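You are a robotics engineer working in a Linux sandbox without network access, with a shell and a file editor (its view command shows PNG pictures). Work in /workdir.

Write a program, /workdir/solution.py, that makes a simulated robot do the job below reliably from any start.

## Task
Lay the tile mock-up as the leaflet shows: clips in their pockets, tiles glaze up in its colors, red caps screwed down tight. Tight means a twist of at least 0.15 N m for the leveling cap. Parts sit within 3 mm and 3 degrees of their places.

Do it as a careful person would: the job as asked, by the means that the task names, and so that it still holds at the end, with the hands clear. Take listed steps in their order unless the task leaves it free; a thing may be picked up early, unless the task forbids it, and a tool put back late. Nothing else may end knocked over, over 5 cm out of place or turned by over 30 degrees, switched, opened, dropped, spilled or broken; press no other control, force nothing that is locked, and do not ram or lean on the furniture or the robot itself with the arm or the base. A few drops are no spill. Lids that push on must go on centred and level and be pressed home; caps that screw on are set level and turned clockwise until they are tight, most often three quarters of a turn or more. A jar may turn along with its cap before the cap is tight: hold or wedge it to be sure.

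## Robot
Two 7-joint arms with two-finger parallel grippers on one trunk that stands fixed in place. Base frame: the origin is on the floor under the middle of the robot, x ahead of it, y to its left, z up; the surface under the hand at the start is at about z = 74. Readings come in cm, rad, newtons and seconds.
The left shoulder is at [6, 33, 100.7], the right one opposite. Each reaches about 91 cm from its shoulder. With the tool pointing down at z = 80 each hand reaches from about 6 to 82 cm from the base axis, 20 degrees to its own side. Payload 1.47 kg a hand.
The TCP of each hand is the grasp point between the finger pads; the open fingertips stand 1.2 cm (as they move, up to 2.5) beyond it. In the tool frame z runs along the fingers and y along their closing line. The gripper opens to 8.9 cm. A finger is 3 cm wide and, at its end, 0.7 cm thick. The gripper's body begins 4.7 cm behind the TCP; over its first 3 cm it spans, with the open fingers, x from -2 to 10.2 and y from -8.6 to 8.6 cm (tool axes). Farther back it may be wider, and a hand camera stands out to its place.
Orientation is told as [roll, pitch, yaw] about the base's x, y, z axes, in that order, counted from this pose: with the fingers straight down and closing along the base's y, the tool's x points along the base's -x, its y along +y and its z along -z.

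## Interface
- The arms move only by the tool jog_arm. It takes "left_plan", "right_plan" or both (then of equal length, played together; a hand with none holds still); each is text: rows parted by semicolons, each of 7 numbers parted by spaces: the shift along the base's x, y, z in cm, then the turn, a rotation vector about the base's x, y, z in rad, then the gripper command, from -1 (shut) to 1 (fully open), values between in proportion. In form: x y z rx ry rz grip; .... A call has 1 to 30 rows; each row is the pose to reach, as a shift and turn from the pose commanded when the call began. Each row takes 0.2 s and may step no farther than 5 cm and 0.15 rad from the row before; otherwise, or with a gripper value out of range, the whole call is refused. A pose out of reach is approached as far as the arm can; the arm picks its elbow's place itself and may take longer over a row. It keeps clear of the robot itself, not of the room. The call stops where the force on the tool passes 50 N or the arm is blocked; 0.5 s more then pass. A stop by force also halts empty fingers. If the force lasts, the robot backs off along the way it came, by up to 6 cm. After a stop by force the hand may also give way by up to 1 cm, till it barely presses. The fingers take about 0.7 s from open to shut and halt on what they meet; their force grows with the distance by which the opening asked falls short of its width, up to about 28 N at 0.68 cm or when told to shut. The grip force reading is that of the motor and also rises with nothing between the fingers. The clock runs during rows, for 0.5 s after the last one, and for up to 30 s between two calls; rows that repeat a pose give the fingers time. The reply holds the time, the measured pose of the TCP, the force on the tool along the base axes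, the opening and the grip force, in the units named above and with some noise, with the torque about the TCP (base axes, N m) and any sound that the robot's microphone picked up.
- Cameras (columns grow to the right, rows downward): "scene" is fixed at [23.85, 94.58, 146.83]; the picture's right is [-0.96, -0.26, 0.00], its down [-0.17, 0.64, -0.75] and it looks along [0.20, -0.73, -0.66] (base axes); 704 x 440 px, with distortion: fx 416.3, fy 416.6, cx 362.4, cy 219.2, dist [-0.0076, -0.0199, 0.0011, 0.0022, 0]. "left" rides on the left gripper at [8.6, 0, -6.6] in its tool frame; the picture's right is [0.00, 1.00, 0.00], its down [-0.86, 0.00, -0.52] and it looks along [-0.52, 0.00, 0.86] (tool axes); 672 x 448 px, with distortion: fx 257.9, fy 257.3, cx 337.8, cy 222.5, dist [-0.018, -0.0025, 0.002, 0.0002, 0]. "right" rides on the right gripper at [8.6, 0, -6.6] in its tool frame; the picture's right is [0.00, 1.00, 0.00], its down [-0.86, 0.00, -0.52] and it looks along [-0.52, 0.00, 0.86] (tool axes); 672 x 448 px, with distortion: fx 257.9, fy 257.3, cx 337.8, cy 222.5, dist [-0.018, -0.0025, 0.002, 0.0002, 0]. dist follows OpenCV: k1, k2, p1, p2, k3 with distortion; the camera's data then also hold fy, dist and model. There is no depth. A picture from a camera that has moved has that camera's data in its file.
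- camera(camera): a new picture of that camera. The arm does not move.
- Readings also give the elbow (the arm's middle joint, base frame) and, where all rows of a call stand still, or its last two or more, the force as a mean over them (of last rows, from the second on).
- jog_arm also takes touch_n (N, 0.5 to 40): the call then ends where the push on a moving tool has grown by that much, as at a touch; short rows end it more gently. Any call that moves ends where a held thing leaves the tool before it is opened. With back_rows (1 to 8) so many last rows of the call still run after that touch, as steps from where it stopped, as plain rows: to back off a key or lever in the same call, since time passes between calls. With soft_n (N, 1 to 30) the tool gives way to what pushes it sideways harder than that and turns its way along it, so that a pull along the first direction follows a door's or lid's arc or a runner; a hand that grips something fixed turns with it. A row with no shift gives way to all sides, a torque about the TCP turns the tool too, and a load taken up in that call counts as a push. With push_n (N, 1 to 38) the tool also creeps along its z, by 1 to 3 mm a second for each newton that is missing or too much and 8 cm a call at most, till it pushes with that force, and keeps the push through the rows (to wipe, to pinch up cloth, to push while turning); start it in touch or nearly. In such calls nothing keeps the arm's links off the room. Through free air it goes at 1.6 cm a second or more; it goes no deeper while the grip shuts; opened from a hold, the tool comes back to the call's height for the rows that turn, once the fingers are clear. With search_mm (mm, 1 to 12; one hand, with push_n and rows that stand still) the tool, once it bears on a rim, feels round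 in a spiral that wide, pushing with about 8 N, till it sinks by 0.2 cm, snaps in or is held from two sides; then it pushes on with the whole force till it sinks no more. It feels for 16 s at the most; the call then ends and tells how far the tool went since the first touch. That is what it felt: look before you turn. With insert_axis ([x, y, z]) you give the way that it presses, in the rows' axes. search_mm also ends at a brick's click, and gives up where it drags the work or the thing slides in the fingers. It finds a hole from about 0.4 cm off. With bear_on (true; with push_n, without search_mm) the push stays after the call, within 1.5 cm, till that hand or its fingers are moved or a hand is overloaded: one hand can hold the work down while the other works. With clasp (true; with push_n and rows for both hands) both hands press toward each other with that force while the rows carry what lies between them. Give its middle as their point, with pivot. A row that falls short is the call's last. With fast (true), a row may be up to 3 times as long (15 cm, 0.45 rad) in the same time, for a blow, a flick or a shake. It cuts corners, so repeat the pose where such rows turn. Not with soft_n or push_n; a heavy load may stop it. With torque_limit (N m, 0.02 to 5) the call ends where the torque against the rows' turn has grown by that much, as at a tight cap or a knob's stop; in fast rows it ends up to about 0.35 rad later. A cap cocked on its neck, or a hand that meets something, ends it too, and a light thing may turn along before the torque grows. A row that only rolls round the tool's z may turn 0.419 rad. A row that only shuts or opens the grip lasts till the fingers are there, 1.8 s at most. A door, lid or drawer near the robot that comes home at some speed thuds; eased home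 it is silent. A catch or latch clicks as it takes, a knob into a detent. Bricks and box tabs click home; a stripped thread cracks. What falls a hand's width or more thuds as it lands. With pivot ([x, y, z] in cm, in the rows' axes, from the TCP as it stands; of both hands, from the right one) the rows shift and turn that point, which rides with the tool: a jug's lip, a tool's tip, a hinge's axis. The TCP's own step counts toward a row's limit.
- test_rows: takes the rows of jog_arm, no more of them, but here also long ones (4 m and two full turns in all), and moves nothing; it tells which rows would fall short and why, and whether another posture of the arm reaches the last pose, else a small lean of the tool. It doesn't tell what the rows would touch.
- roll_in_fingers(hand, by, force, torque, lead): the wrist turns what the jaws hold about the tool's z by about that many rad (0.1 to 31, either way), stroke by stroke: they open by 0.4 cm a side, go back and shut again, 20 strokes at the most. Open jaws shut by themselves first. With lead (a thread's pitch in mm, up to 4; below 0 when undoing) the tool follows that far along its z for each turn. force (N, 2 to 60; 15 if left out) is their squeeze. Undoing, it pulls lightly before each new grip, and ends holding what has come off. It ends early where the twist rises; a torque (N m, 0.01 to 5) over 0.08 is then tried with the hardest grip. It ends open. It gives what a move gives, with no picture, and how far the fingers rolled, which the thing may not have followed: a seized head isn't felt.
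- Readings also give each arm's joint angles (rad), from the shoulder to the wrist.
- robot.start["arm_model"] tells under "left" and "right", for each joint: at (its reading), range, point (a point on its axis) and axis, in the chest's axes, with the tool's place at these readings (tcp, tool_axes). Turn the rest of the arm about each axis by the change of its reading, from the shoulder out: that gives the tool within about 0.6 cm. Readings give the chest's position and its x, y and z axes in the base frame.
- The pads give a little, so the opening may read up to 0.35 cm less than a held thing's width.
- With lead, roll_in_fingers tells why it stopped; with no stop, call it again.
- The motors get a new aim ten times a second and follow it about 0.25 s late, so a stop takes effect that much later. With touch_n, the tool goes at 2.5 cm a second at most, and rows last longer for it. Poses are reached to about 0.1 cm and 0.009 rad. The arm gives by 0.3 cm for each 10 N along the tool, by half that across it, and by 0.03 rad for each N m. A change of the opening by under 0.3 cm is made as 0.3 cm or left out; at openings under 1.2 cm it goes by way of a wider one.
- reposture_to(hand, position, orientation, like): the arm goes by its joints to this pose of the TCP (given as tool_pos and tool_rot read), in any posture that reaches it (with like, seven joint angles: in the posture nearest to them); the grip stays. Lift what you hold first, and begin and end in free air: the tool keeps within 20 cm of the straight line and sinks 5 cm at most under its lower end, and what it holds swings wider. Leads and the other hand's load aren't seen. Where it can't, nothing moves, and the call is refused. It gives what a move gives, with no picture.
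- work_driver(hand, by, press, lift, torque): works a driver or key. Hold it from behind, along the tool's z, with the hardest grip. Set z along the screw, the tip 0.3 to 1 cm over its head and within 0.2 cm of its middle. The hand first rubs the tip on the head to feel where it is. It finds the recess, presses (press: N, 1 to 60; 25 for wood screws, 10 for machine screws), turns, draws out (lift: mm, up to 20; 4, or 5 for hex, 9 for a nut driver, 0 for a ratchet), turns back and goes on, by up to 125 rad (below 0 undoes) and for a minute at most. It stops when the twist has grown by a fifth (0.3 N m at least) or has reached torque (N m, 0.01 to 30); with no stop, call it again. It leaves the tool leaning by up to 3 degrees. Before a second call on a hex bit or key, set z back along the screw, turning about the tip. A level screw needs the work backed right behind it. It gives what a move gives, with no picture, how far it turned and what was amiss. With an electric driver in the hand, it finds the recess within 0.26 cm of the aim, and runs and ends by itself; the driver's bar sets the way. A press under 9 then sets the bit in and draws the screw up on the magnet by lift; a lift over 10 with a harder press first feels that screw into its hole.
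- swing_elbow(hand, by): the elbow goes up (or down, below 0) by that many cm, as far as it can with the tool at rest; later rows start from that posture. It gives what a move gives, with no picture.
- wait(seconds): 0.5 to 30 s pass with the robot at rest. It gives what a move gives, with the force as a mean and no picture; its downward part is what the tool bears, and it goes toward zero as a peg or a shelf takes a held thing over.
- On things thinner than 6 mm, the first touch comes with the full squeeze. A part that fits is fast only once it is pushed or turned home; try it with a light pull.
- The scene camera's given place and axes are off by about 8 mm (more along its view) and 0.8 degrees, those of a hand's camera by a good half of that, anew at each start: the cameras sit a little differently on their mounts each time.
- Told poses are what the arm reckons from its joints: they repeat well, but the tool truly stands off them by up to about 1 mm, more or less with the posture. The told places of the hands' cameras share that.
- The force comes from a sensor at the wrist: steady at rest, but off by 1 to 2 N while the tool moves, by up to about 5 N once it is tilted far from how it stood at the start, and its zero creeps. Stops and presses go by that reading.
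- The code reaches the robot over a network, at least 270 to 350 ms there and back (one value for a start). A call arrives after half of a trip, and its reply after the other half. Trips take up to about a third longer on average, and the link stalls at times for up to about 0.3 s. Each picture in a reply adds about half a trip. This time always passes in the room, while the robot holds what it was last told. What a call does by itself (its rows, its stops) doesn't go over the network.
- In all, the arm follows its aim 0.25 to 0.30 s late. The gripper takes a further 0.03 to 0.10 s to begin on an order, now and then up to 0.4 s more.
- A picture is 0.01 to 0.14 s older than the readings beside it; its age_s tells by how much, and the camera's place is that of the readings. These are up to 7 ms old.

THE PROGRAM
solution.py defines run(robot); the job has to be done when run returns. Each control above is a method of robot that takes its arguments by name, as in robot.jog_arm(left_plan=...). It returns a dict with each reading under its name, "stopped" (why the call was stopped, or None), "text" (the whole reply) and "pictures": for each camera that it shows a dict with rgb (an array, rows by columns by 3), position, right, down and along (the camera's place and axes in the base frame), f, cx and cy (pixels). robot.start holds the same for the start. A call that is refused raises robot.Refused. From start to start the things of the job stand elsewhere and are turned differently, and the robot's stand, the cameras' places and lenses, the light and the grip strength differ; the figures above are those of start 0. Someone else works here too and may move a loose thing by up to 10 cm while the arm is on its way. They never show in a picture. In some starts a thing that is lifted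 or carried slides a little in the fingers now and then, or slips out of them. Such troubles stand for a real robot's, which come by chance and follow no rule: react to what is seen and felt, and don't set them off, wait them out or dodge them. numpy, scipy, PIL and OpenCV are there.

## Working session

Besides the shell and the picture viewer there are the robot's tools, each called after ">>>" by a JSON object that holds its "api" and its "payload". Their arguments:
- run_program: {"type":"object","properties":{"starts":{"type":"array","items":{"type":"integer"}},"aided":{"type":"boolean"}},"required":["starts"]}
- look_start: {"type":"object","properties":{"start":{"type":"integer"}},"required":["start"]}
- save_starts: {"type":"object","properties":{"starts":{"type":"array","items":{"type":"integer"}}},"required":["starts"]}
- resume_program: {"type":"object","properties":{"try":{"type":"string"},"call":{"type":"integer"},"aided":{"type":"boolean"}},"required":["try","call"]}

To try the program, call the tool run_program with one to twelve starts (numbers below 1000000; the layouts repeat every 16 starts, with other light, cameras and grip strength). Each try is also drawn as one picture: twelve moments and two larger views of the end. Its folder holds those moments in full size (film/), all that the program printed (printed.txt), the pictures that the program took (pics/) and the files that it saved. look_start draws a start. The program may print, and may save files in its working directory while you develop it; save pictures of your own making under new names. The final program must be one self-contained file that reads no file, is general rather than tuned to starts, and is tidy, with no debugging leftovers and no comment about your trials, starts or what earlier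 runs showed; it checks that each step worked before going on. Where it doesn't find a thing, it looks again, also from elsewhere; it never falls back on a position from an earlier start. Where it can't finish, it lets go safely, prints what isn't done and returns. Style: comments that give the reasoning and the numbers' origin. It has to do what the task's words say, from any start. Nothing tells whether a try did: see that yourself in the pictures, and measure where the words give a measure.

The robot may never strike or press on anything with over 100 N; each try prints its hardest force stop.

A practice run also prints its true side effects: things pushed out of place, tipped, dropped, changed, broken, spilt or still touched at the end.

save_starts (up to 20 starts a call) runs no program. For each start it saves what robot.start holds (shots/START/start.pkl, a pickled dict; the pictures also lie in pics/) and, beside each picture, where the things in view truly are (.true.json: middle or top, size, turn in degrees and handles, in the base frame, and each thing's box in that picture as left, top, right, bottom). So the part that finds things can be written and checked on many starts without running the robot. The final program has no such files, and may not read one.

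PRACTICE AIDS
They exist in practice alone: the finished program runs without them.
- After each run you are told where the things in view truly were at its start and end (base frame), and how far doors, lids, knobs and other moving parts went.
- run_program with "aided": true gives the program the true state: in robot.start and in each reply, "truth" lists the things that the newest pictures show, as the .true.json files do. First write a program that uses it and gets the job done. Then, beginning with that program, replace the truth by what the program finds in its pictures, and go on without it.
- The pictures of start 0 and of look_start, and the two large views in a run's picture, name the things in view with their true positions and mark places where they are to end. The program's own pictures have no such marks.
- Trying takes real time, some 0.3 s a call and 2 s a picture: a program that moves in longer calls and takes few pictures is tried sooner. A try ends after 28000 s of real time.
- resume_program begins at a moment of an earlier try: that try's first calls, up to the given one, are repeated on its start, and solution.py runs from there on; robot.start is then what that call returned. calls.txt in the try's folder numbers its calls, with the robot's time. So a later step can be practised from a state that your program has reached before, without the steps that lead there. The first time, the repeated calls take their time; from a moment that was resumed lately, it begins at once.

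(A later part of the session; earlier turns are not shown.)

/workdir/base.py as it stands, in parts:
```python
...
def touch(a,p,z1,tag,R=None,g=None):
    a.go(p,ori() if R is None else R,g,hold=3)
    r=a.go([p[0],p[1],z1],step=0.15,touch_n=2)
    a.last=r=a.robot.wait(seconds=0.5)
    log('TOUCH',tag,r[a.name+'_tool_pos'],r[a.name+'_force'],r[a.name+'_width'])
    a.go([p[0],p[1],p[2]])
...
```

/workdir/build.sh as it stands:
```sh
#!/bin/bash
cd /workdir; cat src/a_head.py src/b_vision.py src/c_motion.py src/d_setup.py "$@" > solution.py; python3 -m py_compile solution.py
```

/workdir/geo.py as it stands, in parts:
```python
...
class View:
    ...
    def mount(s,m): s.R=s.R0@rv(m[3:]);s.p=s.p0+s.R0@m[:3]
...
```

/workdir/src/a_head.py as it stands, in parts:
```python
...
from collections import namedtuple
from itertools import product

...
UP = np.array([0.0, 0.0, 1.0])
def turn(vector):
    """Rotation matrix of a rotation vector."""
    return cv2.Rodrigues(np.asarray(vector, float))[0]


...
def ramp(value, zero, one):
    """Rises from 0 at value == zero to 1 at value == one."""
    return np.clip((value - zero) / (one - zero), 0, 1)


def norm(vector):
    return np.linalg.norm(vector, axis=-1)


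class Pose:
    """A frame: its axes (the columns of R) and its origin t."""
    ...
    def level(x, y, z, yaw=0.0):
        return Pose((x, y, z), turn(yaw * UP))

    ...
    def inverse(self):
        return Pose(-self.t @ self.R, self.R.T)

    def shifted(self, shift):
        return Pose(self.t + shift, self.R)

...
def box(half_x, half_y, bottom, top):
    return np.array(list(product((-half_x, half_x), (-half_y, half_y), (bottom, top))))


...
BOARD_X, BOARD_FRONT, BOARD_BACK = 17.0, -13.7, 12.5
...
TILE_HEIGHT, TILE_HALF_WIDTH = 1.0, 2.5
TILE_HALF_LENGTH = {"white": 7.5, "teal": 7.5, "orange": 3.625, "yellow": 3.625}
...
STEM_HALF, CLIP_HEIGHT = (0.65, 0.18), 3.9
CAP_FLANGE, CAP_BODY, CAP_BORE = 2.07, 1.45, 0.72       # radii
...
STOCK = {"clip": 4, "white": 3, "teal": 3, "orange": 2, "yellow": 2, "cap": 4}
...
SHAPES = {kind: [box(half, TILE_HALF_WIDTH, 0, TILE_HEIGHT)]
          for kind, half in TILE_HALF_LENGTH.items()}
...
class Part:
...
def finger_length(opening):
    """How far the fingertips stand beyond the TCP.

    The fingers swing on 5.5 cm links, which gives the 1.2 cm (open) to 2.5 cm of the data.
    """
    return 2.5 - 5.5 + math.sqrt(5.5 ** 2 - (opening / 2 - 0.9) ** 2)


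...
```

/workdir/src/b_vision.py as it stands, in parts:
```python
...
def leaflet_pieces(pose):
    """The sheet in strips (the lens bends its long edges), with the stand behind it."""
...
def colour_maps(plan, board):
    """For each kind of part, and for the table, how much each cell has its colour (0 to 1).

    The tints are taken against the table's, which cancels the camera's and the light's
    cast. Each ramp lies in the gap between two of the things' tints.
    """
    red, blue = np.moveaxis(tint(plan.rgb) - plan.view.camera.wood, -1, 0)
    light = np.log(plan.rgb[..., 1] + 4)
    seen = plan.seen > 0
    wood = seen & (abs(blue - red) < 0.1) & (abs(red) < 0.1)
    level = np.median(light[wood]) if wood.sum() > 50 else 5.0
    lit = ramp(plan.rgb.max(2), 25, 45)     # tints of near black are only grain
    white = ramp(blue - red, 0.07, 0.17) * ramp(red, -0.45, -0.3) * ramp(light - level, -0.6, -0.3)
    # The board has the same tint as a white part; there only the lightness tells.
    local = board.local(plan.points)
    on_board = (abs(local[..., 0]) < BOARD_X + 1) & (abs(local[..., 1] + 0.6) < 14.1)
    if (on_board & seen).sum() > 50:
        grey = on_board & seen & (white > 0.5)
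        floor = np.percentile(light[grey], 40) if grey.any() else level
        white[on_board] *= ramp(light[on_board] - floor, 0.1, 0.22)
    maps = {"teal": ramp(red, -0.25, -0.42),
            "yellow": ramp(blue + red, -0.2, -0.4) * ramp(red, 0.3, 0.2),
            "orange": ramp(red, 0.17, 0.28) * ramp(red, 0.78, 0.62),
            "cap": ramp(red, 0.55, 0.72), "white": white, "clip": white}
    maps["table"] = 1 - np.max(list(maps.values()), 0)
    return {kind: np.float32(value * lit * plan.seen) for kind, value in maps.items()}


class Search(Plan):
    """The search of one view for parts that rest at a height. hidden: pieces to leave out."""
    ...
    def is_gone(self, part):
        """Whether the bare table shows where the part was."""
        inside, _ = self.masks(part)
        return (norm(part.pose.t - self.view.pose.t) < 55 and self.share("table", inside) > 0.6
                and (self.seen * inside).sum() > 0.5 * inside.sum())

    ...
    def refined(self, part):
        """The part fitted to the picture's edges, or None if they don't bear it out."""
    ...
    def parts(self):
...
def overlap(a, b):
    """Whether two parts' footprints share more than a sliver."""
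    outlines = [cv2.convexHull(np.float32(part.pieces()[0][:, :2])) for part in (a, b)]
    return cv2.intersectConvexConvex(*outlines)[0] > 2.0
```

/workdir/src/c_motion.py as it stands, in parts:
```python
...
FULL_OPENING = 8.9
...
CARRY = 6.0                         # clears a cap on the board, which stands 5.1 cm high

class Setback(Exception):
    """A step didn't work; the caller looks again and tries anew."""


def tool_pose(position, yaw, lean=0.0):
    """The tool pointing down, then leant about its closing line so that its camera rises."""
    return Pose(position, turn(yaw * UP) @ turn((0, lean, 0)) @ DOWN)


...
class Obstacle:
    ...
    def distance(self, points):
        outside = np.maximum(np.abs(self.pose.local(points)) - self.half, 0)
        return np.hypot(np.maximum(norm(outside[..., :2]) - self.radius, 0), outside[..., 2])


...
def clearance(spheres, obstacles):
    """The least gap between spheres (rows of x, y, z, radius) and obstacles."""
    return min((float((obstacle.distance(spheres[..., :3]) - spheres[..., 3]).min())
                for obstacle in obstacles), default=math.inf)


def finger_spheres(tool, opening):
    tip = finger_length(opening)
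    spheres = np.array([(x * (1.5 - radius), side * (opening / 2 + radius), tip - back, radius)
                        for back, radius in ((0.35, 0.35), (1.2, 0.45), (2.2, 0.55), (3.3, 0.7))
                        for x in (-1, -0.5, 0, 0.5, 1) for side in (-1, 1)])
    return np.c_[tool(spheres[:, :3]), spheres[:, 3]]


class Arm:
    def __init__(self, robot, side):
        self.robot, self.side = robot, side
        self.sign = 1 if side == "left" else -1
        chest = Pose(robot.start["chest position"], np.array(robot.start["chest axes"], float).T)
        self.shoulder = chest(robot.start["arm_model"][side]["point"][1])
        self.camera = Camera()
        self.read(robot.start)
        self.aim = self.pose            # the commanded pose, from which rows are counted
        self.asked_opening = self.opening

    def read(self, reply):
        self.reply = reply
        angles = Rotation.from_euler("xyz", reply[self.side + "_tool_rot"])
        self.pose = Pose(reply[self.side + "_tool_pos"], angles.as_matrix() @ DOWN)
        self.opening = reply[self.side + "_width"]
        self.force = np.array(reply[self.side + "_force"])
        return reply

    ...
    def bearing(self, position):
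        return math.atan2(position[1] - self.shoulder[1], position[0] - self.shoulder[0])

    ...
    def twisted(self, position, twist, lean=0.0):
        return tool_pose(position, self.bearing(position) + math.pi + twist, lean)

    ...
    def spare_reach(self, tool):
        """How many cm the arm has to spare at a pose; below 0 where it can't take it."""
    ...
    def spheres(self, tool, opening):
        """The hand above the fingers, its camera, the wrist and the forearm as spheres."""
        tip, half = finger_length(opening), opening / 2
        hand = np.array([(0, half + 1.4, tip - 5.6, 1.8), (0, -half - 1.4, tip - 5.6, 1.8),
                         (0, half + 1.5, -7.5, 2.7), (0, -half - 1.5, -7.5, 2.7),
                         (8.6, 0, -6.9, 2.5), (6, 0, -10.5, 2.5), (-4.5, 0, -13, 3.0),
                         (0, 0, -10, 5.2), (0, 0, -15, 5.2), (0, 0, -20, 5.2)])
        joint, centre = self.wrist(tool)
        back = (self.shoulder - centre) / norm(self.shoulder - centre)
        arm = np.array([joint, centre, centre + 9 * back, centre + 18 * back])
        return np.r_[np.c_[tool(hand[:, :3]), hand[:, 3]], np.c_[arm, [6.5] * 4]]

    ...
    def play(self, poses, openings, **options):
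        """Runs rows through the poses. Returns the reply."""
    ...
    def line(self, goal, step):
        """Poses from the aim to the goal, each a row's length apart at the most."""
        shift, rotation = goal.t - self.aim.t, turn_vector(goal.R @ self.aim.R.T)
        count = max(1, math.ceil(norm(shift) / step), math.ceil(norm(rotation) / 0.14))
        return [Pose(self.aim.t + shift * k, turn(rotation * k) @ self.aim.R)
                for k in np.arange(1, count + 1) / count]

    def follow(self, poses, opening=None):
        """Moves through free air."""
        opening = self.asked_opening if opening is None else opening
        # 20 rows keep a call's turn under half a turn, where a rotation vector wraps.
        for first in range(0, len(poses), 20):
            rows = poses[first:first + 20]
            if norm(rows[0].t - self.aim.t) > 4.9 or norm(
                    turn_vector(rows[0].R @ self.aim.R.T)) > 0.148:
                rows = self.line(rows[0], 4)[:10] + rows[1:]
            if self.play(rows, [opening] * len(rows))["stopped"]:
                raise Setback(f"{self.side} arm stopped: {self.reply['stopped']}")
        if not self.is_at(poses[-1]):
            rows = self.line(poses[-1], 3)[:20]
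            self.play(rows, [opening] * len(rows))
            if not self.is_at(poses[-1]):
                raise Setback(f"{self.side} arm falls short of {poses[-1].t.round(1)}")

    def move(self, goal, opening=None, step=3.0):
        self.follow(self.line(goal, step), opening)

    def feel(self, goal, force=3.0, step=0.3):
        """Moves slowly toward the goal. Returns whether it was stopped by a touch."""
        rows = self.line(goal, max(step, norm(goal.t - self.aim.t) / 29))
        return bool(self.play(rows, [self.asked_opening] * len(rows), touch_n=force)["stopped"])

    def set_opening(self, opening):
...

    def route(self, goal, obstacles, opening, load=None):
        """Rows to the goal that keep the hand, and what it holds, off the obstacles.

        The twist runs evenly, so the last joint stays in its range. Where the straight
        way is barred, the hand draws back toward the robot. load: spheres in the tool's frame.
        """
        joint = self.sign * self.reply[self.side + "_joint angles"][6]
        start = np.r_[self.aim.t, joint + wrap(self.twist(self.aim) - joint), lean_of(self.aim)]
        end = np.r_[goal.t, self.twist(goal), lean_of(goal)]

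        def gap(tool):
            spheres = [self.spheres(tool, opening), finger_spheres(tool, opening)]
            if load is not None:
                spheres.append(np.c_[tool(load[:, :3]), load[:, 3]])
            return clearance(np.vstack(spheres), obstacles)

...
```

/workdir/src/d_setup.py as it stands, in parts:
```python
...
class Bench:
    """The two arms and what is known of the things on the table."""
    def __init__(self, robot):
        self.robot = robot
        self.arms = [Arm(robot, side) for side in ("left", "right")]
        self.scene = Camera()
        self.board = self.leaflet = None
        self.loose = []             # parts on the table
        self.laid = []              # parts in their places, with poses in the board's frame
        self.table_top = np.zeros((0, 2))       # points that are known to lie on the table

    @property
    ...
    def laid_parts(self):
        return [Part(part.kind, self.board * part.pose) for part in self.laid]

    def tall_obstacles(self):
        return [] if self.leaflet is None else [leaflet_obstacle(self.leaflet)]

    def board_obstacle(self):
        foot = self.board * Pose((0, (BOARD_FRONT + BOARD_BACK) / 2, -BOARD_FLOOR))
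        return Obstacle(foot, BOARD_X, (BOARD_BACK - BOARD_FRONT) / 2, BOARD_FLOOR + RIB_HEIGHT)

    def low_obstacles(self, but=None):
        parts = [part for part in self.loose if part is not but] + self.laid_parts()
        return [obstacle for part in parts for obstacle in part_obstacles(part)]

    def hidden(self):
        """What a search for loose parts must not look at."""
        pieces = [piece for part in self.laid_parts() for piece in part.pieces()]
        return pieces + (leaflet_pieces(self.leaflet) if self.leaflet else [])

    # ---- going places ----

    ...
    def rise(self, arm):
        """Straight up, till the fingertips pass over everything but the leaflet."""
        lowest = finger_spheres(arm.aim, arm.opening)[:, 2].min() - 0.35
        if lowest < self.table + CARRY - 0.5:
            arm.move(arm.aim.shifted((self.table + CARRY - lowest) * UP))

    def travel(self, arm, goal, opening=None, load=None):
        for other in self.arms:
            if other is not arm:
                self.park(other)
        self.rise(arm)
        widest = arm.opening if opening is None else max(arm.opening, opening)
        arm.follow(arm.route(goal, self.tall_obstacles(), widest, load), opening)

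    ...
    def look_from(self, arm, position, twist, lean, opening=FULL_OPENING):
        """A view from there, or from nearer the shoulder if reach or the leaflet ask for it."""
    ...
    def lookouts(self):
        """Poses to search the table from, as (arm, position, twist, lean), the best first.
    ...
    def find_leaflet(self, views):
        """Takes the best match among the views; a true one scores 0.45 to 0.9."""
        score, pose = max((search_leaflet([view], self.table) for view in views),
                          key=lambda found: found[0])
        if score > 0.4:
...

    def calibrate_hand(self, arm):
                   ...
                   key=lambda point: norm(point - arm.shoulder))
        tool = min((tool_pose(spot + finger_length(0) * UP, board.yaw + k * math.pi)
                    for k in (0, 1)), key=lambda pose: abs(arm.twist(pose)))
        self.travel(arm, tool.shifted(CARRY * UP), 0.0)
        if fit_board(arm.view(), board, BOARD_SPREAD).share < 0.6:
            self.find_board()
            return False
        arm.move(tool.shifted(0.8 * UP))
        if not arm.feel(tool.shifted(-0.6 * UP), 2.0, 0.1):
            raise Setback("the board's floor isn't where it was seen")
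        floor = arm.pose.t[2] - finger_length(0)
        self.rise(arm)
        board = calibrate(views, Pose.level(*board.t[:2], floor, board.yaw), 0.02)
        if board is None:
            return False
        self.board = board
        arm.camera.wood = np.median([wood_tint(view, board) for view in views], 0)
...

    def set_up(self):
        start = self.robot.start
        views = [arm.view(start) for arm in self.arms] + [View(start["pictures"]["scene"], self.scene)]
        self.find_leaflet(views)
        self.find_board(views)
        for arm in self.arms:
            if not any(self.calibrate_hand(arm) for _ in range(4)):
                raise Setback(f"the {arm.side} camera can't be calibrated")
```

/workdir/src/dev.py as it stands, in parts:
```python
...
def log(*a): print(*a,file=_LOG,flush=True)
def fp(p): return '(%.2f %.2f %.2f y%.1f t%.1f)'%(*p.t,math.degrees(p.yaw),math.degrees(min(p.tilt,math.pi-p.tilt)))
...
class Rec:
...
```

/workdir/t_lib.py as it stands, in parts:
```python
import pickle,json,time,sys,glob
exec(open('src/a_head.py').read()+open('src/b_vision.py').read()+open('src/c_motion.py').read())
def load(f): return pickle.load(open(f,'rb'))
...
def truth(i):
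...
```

View /workdir/v/a.png

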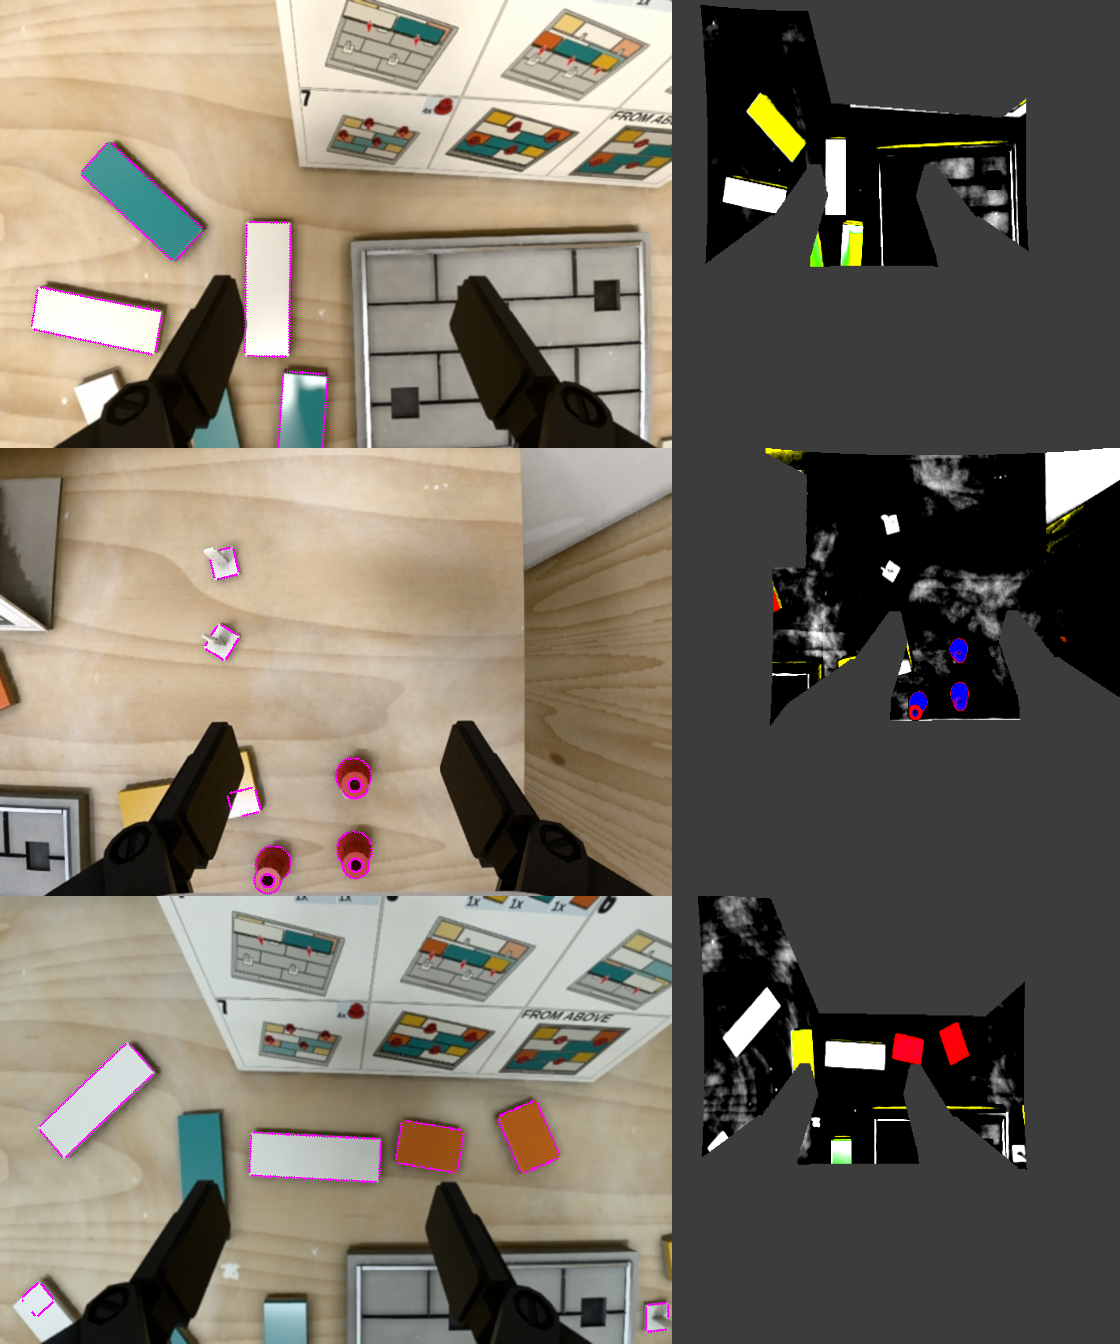

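```bash
cd /workdir && python3 - <<'E'
def sub(f,*pairs):
    s=open(f).read()
    for a,b in pairs:
        assert a in s,(f,a)
        s=s.replace(a,b)
    open(f,'w').write(s)
sub('src/b_vision.py',('''ramp(blue + red, -0.2, -0.4) * ramp(red, 0.3, 0.2),''','''ramp(blue + red, -0.2, -0.4) * ramp(abs(red), 0.3, 0.2),'''))
sub('src/c_motion.py',
('''    tip = finger_length(opening)
    spheres = np.array([(x * (1.5 - radius), side * (opening / 2 + radius), tip - back, radius)
                        for back, radius in ((0.35, 0.35), (1.2, 0.45), (2.2, 0.55), (3.3, 0.7))
                        for x in (-1, -0.5, 0, 0.5, 1) for side in (-1, 1)])
    return np.c_[tool(spheres[:, :3]), spheres[:, 3]]
''','''    """Points round the fingers' square ends, and spheres up their length."""
    tip = finger_length(opening)
    spheres = np.array([(x * (1.5 - radius), side * (opening / 2 + out), tip - back, radius)
                        for back, out, radius in ((0, 0, 0), (0, 0.75, 0), (0.9, 0.4, 0.4),
                                                  (1.7, 0.5, 0.5), (2.5, 0.6, 0.6), (3.4, 0.7, 0.7))
                        for x in (-1, -0.5, 0, 0.5, 1) for side in (-1, 1)])
    return carried(tool, spheres)


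def part_spheres(kind):
    """Points all over a part's surface, about 1.3 cm apart at the most."""
    points = []
    for piece in SHAPES[kind]:
        low, high = piece.min(0), piece.max(0)
        grid = product(*(np.linspace(a, b, 2 + int((b - a) / 1.3)) for a, b in zip(low, high)))
        points += list(piece if kind == "cap" else grid)
    return np.c_[points, np.zeros(len(points))]


def carried(pose, spheres):
    return np.c_[pose(spheres[:, :3]), spheres[:, 3]]
'''),
('''        return np.r_[np.c_[tool(hand[:, :3]), hand[:, 3]], np.c_[arm, [6.5] * 4]]''','''        return np.r_[carried(tool, hand), np.c_[arm, [6.5] * 4]]'''),
('''    def feel(self, goal, force=3.0, step=0.3):
        """Moves slowly toward the goal. Returns whether it was stopped by a touch."""
        rows = self.line(goal, max(step, norm(goal.t - self.aim.t) / 29))
        return bool(self.play(rows, [self.asked_opening] * len(rows), touch_n=force)["stopped"])
''','''    def feel(self, goal, step=0.5, expected=0.0):
        """Moves slowly toward the goal. Returns whether it was stopped by a touch.

        The force reading is off by up to 2 N on the move, so a touch is 5 N, and counts only
        if it comes twice at one place or within the expected distance of the goal.
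        """
        stop = None
        for _ in range(5):
            rows = self.line(goal, max(step, norm(goal.t - self.aim.t) / 29))[:30]
            stopped = self.play(rows, [self.asked_opening] * len(rows), touch_n=5)["stopped"]
            self.check_load()
            if not stopped:
                return False
            if norm(self.pose.t - goal.t) < expected or (
                    stop is not None and norm(self.pose.t - stop) < 0.15):
                break
            stop = self.pose.t
        return True

    def check_load(self):
        """The pads give by up to 0.35 cm, but empty fingers shut all the way."""
        if self.load is not None and self.opening < max(0.15, self.load.width - 0.6):
            raise Setback(f"the {self.load.kind} slipped out of the {self.side} hand")
'''),
('''            if self.play(rows, [opening] * len(rows))["stopped"]:
                raise''','''            stopped = self.play(rows, [opening] * len(rows))["stopped"]
            self.check_load()
            if stopped:
                raise'''),
('''        self.asked_opening = self.opening

''','''        self.asked_opening = self.opening
        self.load = None                # the Hold on what the fingers carry

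'''),
('''    def route(self, goal, obstacles, opening, load=None):''','''    def route(self, goal, obstacles, opening):'''),
(''' the hand draws back toward the robot. load: spheres in the tool's frame.''',''' the hand draws back toward the robot.'''),
('''            if load is not None:
                spheres.append(np.c_[tool(load[:, :3]), load[:, 3]])''','''            if self.load is not None:
                spheres.append(carried(tool * self.load.pose, part_spheres(self.load.kind)))'''),
('''class Setback(Exception):''','''# A way to hold a part: its pose in the tool's frame, its width between the fingers, and how
# much worse that is than the best way.
Hold = namedtuple("Hold", "kind pose width cost")


class Setback(Exception):'''),
)
sub('src/d_setup.py',
('''        """Straight up, till the fingertips pass over everything but the leaflet."""
        lowest = finger_spheres(arm.aim, arm.opening)[:, 2].min() - 0.35
        if lowest < self.table + CARRY - 0.5:
            arm.move(arm.aim.shifted((self.table + CARRY - lowest) * UP))

    def travel(self, arm, goal, opening=None, load=None):''','''        goal = self.above(arm.aim, arm.opening, arm.load)
        if goal.t[2] > arm.aim.t[2] + 0.5:
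            arm.move(goal)

    def above(self, tool, opening, load=None):
        """Straight over a pose, where fingers and load pass over all but the leaflet."""
        lowest = finger_spheres(tool, opening)[:, 2].min()
        if load is not None:
            lowest = min(lowest, (tool * load.pose)(SHAPES[load.kind][0])[:, 2].min())
        return tool.shifted(max(0.0, self.table + CARRY - lowest) * UP)

    def travel(self, arm, goal, opening=None):'''),
('widest, load), opening)','widest), opening)'),
('''        if not arm.feel(tool.shifted(-0.6 * UP), 2.0, 0.1):''','''        if not arm.feel(tool.shifted(-0.6 * UP), 0.1):'''),
('''    def hidden(self):
        """What a search for loose parts must not look at."""
        pieces = [piece for part in self.laid_parts() for piece in part.pieces()]
        return pieces + (leaflet_pieces(self.leaflet) if self.leaflet else [])

''',''),
('''        self.table_top = np.zeros((0, 2))       # points that are known to lie on the table
''','''        self.table_top = []         # points that are known to lie on the table
'''),
('''    def set_up(self):''','''    def study_leaflet(self):
        """Looks at the whole sheet with a calibrated camera. Returns that view."""
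        for arm, back in product(self.arms, (32, 26, 38)):
            middle = (self.leaflet or self.board * Pose((0, 0, 0))).t
            position = (min(middle[0] - back, 55), middle[1], self.table + 27)
            twist = -arm.bearing(position)
            view = self.look_from(arm, position, twist, 1.15)
            if self.find_leaflet([view]):
                return view
        raise Setback("the leaflet isn't to be seen")

    # ---- the loose parts ----

    def note(self, view, load=()):
        """Brings the loose parts up to date with a view. Returns those that it shows."""
        hidden = [piece for part in self.laid_parts() for piece in part.pieces()]
        search = Search(view, self.board, self.table, [*hidden, *leaflet_pieces(self.leaflet), *load])
        self.loose = [part for part in self.loose if not search.is_gone(part)]
        shown = search.parts()
        for part in self.loose:     # glare or a finger may hide a part from the search
            if norm(part.pose.t - view.pose.t) < 30 and not any(overlap(part, new) for new in shown):
                shown += filter(None, [search.refined(part)])
        for part in shown:
            rivals = [old for old in self.loose if overlap(old, part)]
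            # A fit is the surer the nearer it was seen; a part may also have been moved.
            if part.score > 0.8 and part.distance < 45 or all(
                    part.score - part.distance / 100 > old.score - old.distance / 100 - 0.1
                    for old in rivals):
                self.loose = [old for old in self.loose if old not in rivals] + [part]
            if part.score > 0.8:
                self.table_top += list(part.pieces()[0][:, :2])
        return [part for part in shown if part in self.loose]

    def missing(self, least_score=0.7):
        """The kinds of which fewer parts are known than the leaflet lists."""
        known = [part.kind for part in self.laid + self.loose if part.score > least_score]
        return [kind for kind, count in STOCK.items() if known.count(kind) < count]

    def survey(self, kinds=STOCK):
        """Searches the table from one lookout after another, till these kinds are all found."""
        for lookout in self.lookouts():
            if not set(kinds) & set(self.missing()):
                return
            self.note(self.look_from(*lookout))

    def set_up(self):'''),
('''                raise Setback(f"the {arm.side} camera can't be calibrated")
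''','''                raise Setback(f"the {arm.side} camera can't be calibrated")
        self.study_leaflet()
        self.table_top += list(self.board(box(BOARD_X, BOARD_BACK, 0, 0))[:, :2])
        self.survey()
'''),
)
E
cat > src/e_plan.py <<'E'
# --------------------------------------------------------------------------------------
# Choosing how to take a part and put it down
# --------------------------------------------------------------------------------------

RELEASE = 0.8                       # the fingers open by this much to let go
MOST_DROP = 0.85                    # a finger is too thick for a joint, so a tile falls a little

# Where a hand stands to take or leave a part, and how far above its place it must let go.
Stance = namedtuple("Stance", "cost tool drop")
Move = namedtuple("Move", "cost arm hold part target")


def list_holds(kind):
    """The ways to hold a part from above, the best first. Leaning adds to the reach."""
    # Each: the tool's yaw on the part, the width, the height of the fingers' lowest corner
    # over the part's underside, the shifts off its middle, and the cost.
    if kind == "clip":
        grips = [(0.0, 2 * STEM_HALF[1], 1.8, (0,), 0.0)]
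    elif kind == "cap":
        grips = [(0.0, 2 * CAP_BODY, 1.0, (0,), 0.0)]
    elif TILE_HALF_LENGTH[kind] > 5:
        grips = [(0.0, 2 * TILE_HALF_WIDTH, tip, (0, 1, -1, 2, -2, 3.5, -3.5), cost)
                 for tip, cost in ((0.15, 0.0), (0.4, 0.2))]
    else:
        grips = [(math.pi / 2, 2 * TILE_HALF_LENGTH[kind], 0.15, (0, 0.8, -0.8), 0.0),
                 (0.0, 2 * TILE_HALF_WIDTH, 0.15, (0, 1.5, -1.5), 0.2)]
    holds = []
    for (yaw, width, tip, shifts, cost), lean in product(grips, (0, 0.12, 0.25, 0.4, 0.55, 0.7, 0.85)):
        if tip == 0.4 and lean > 0.25:
            continue
        # The more they lean, the more the fingers take a tile with one corner only.
        if kind in TILE_HALF_LENGTH:
            pinch = -1.5 * min(1, lean / 0.7), 0, finger_length(width)
        else:
            pinch = 0, 0, finger_length(width) - 0.6
        tool = tool_pose((0, 0, 0), yaw, lean)
        height = tip + tool(pinch)[2] - tool((-1.5, 0, finger_length(width)))[2]
        if kind not in TILE_HALF_LENGTH:
            height -= 0.9 * math.sin(lean)      # that corner stands beside the part, so lower
        for shift in shifts:
            place = turn(yaw * UP) @ (shift, 0, height) - tool(pinch)
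            holds.append(Hold(kind, tool.shifted(place).inverse(), width,
                              cost + 2 * lean + 0.25 * abs(shift)))
    return sorted(holds, key=lambda hold: hold.cost)


HOLDS = {kind: list_holds(kind) for kind in STOCK}


def alike(kind, pose):
    """The poses in which a part is the same as in this one."""
    count = 16 if kind == "cap" else 2
    return [pose * Pose.level(0, 0, 0, 2 * math.pi * k / count) for k in range(count)]


def wide_opening(hold):
    """The opening to come down round a part with."""
    return min(FULL_OPENING, hold.width + (1.6 if hold.kind in TILE_HALF_LENGTH else 2.2))


class Planner:
    def __init__(self, bench):
        self.bench = bench

    def near(self, position, but=None):
        """The obstacles that a hand at work there could meet."""
        bench = self.bench
        return [obstacle for obstacle in bench.low_obstacles(but) + [bench.board_obstacle()]
                if obstacle.distance(position) < 14]

    def has_room(self, arm, tool, opening):
        """Whether the arm reaches a pose and the one above it, with the hand clear of all."""
        if arm.spare_reach(tool) < 0 or arm.spare_reach(tool.shifted(CARRY * UP)) < 0:
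            return False
        spheres = arm.spheres(tool, opening)
        return (spheres[:, 2] - spheres[:, 3]).min() > self.bench.table + 1 and clearance(
            np.r_[spheres, finger_spheres(tool, opening)], self.bench.tall_obstacles()) > 0.5

    def to_take(self, arm, hold, part):
        """The best Stance to take a part with this hold, or None."""
        stances, opening = [], wide_opening(hold)
        for pose in alike(part.kind, part.pose):
            tool = pose * hold.pose.inverse()
            if self.has_room(arm, tool, opening):
                obstacles = self.near(pose.t, part)
                gap = clearance(np.r_[finger_spheres(tool, opening), finger_spheres(tool, hold.width),
                                      arm.spheres(tool, opening)], obstacles)
                if gap > 0.15:
                    cost = 0.1 * abs(arm.twist(tool)) + float(ramp(gap, 0.6, 0.0))
                    stances.append(Stance(cost, tool, 0.0))
        return min(stances, key=lambda stance: stance.cost, default=None)

    def to_leave(self, arm, hold, target, but=None, screwing=False):
        """The best Stance to leave a part at a pose, or None."""
        stances, opening = [], hold.width + RELEASE
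        for pose in alike(hold.kind, target):
            tool = pose * hold.pose.inverse()
            if not self.has_room(arm, tool, opening):
                continue
            obstacles = self.near(pose.t, but)
            fingers = np.r_[finger_spheres(tool, hold.width), finger_spheres(tool, opening)]
            # The fingers' ends may come near a neighbour's top; the rest needs more room.
            spheres = np.r_[fingers, arm.spheres(tool, opening)]
            spheres[spheres[:, 3] > 0, 3] += 0.2
            drops = np.arange(0, MOST_DROP, 0.04) if hold.kind in TILE_HALF_LENGTH else [0.0]
            drop = next((drop for drop in drops
                         if clearance(spheres + (0, 0, drop, 0), obstacles) > 0.06), None)
            if drop is not None:
                # Screwing turns the tool clockwise, so it begins on the other side.
                cost = 0.1 * abs(arm.twist(tool) - screwing) + drop + 4 * max(0.0, drop - 0.7)
                stances.append(Stance(cost, tool, drop))
        return min(stances, key=lambda stance: stance.cost, default=None)

    def holds_for(self, kind, target):
        """(cost, arm, hold) of the ways to bring a part into its place on the board."""
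        ways = []
        for arm, hold in product(self.bench.arms, HOLDS[kind]):
            if kind == "cap" and hold.cost > 0:
                continue            # it is screwed on with the tool along the stem
            stance = self.to_leave(arm, hold, target)
            if stance:
                ways.append((hold.cost + stance.cost, arm, hold))
        return sorted(ways, key=lambda way: way[0])

    def direct(self, parts, target, ways):
        """The best Move of one of the parts straight into its place, or None."""
        best = None
        for (cost, arm, hold), part in product(ways, parts):
            cost += 2 * (1 - min(part.score, 0.9))
            if best is None or cost < best.cost:
                stance = self.to_take(arm, hold, part)
                if stance and (best is None or cost + stance.cost < best.cost):
                    best = Move(cost + stance.cost, arm, hold, part, target)
        return best

    def is_free(self, part, but, margin):
        """Whether a part would lie well within the table and clear of everything."""
        bench = self.bench
        edge = cv2.convexHull(np.float32(bench.table_top))
        spheres = carried(part.pose, part_spheres(part.kind))
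        return (clearance(spheres, self.near(part.pose.t, but) + bench.tall_obstacles()) > margin
                and all(cv2.pointPolygonTest(edge, (float(x), float(y)), True) > -1
                        for x, y, _ in part.pieces()[0]))

    def free_places(self, kind, near, but=None, margin=2.0):
        """Poses on the table where a part could be put, the nearest first."""
        bench = self.bench
        low, high = np.min(bench.table_top, 0), np.max(bench.table_top, 0)
        spots = np.array([(x, y, bench.table) for x in np.arange(low[0] + 2, high[0], 2.0)
                          for y in np.arange(low[1] + 2, high[1], 2.0)])
        room = min(SHAPES[kind][0][:, :2].max(0)) + margin
        for obstacle in bench.low_obstacles(but) + bench.tall_obstacles() + [bench.board_obstacle()]:
            spots = spots[obstacle.distance(spots) > room]
        for spot in spots[np.argsort(norm(spots - near))]:
            for yaw in np.radians(np.arange(0, 180, 180 if kind == "cap" else 30)):
                part = Part(kind, Pose.level(*spot, yaw))
                if self.is_free(part, but, margin):
                    yield part

    def best_takes(self, part):
        """For each arm the best two ways to take a part, as (cost, arm, hold)."""
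        takes = []
        for arm in self.bench.arms:
            stances = ((hold, self.to_take(arm, hold, part)) for hold in HOLDS[part.kind])
            takes += islice(((hold.cost + stance.cost, arm, hold)
                             for hold, stance in stances if stance), 2)
        return sorted(takes, key=lambda take: take[0])

    def relay(self, parts, target, ways):
        """A Move to a place on the table from where one of the ways leads on, or None."""
        onward = [way for way in ways if way[0] < ways[0][0] + 0.5][:6]
        choices = [(takes, part) for part in parts if (takes := self.best_takes(part))]
        for takes, part in sorted(choices, key=lambda c: c[0][0][0] + 2 * (1 - c[1].score)):
            for stop in self.free_places(part.kind, (part.pose.t + target.t) / 2, part):
                if not any(arm.spare_reach(arm.twisted(stop.pose.t, 0)) > 2 for _, arm, _ in onward):
                    continue
                for cost, arm, hold in takes:
                    if self.to_leave(arm, hold, stop.pose, part) and any(
                            self.to_take(arm, hold, stop) for _, arm, hold in onward):
                        return Move(cost, arm, hold, part, stop.pose)
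        return None


E
sed -i 's/from itertools import product/from itertools import islice, product/' src/a_head.py
cat build.sh
cat > t_plan.py <<'E'
import t_lib
from t_lib import *
exec(open('src/d_setup.py').read()+open('src/e_plan.py').read())
def make(i):
    class R: start=load(f'shots/{i}/start.pkl')
    b=Bench(R);T=truth(i);t=T[0];b.board=Pose.level(*t['centre'][:2],75.4,math.radians(t['yaw']))*Pose((0,.6,0))
    b.leaflet=Pose.level(*LEAF[i][:2],74,LEAF[i][2])
    return b,T
E
python3 - <<'E'
from t_lib import *
import t_vis
for i in range(16):
    T=truth(i);print(i,len(T),sum(t['name']=='leveling cap' for t in T),end='; ')
E
```

```text
#!/bin/bash
cd /workdir; cat src/a_head.py src/b_vision.py src/c_motion.py src/d_setup.py "$@" > solution.py; python3 -m py_compile solution.py
0 16 1; 1 16 1; 2 16 1; 3 16 1; 4 16 1; 5 16 1; 6 16 1; 7 16 1; 8 16 1; 9 16 1; 10 16 1; 11 16 1; 12 16 1; 13 16 1; 14 16 1; 15 16 1; 
```

```bash
cd /workdir && cat >> src/dev.py <<'E'
def _pp(p): return None if p is None else (p.t,p.R)
def _up(p): return None if p is None else Pose(*p)
def dump(b):
    parts=lambda L:[(p.kind,_pp(p.pose),p.score,p.distance) for p in L]
    return dict(board=_pp(b.board),leaf=_pp(b.leaflet),loose=parts(b.loose),laid=parts(b.laid),top=np.array(b.table_top),arm_model=b.robot.start['arm_model'],
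        cams={a.side:(a.camera.mount,a.camera.wood) for a in b.arms},extra={k:getattr(b,k) for k in('rows','tight') if hasattr(b,k)})
def undump(b,S):
    parts=lambda L:[Part(k,_up(p),s,d) for k,p,s,d in L]
    b.board,b.leaflet,b.loose,b.laid,b.table_top=_up(S['board']),_up(S['leaf']),parts(S['loose']),parts(S['laid']),list(S['top'])
    for a in b.arms: a.camera.mount,a.camera.wood=S['cams'][a.side];a.camera.calibrated=True
    for k,v in S.get('extra',{}).items(): setattr(b,k,v)
def fparts(L): return ' '.join('%s%s s%.2f;'%(p.kind[:2],fp(p.pose),p.score) for p in L)
E
cat > src/x_survey.py <<'E'
def run(robot):
    robot=Rec(robot);b=Bench(robot)
    try:
        b.set_up()
        log('board',fp(b.board),'leaf',fp(b.leaflet),[(a.camera.mount.round(3),a.camera.wood) for a in b.arms]);log(fparts(b.loose))
        print(len(b.loose),b.missing(),round(b.table,2))
        _pk.dump(dump(b),open('state.pkl','wb'))
    except Exception: log(_tb.format_exc());print('FAILED')
E
sed -i 's#src/d_setup.py#src/d_setup.py src/e_plan.py#' build.sh; ./build.sh src/dev.py src/x_survey.py
```

```text
(no output)
```

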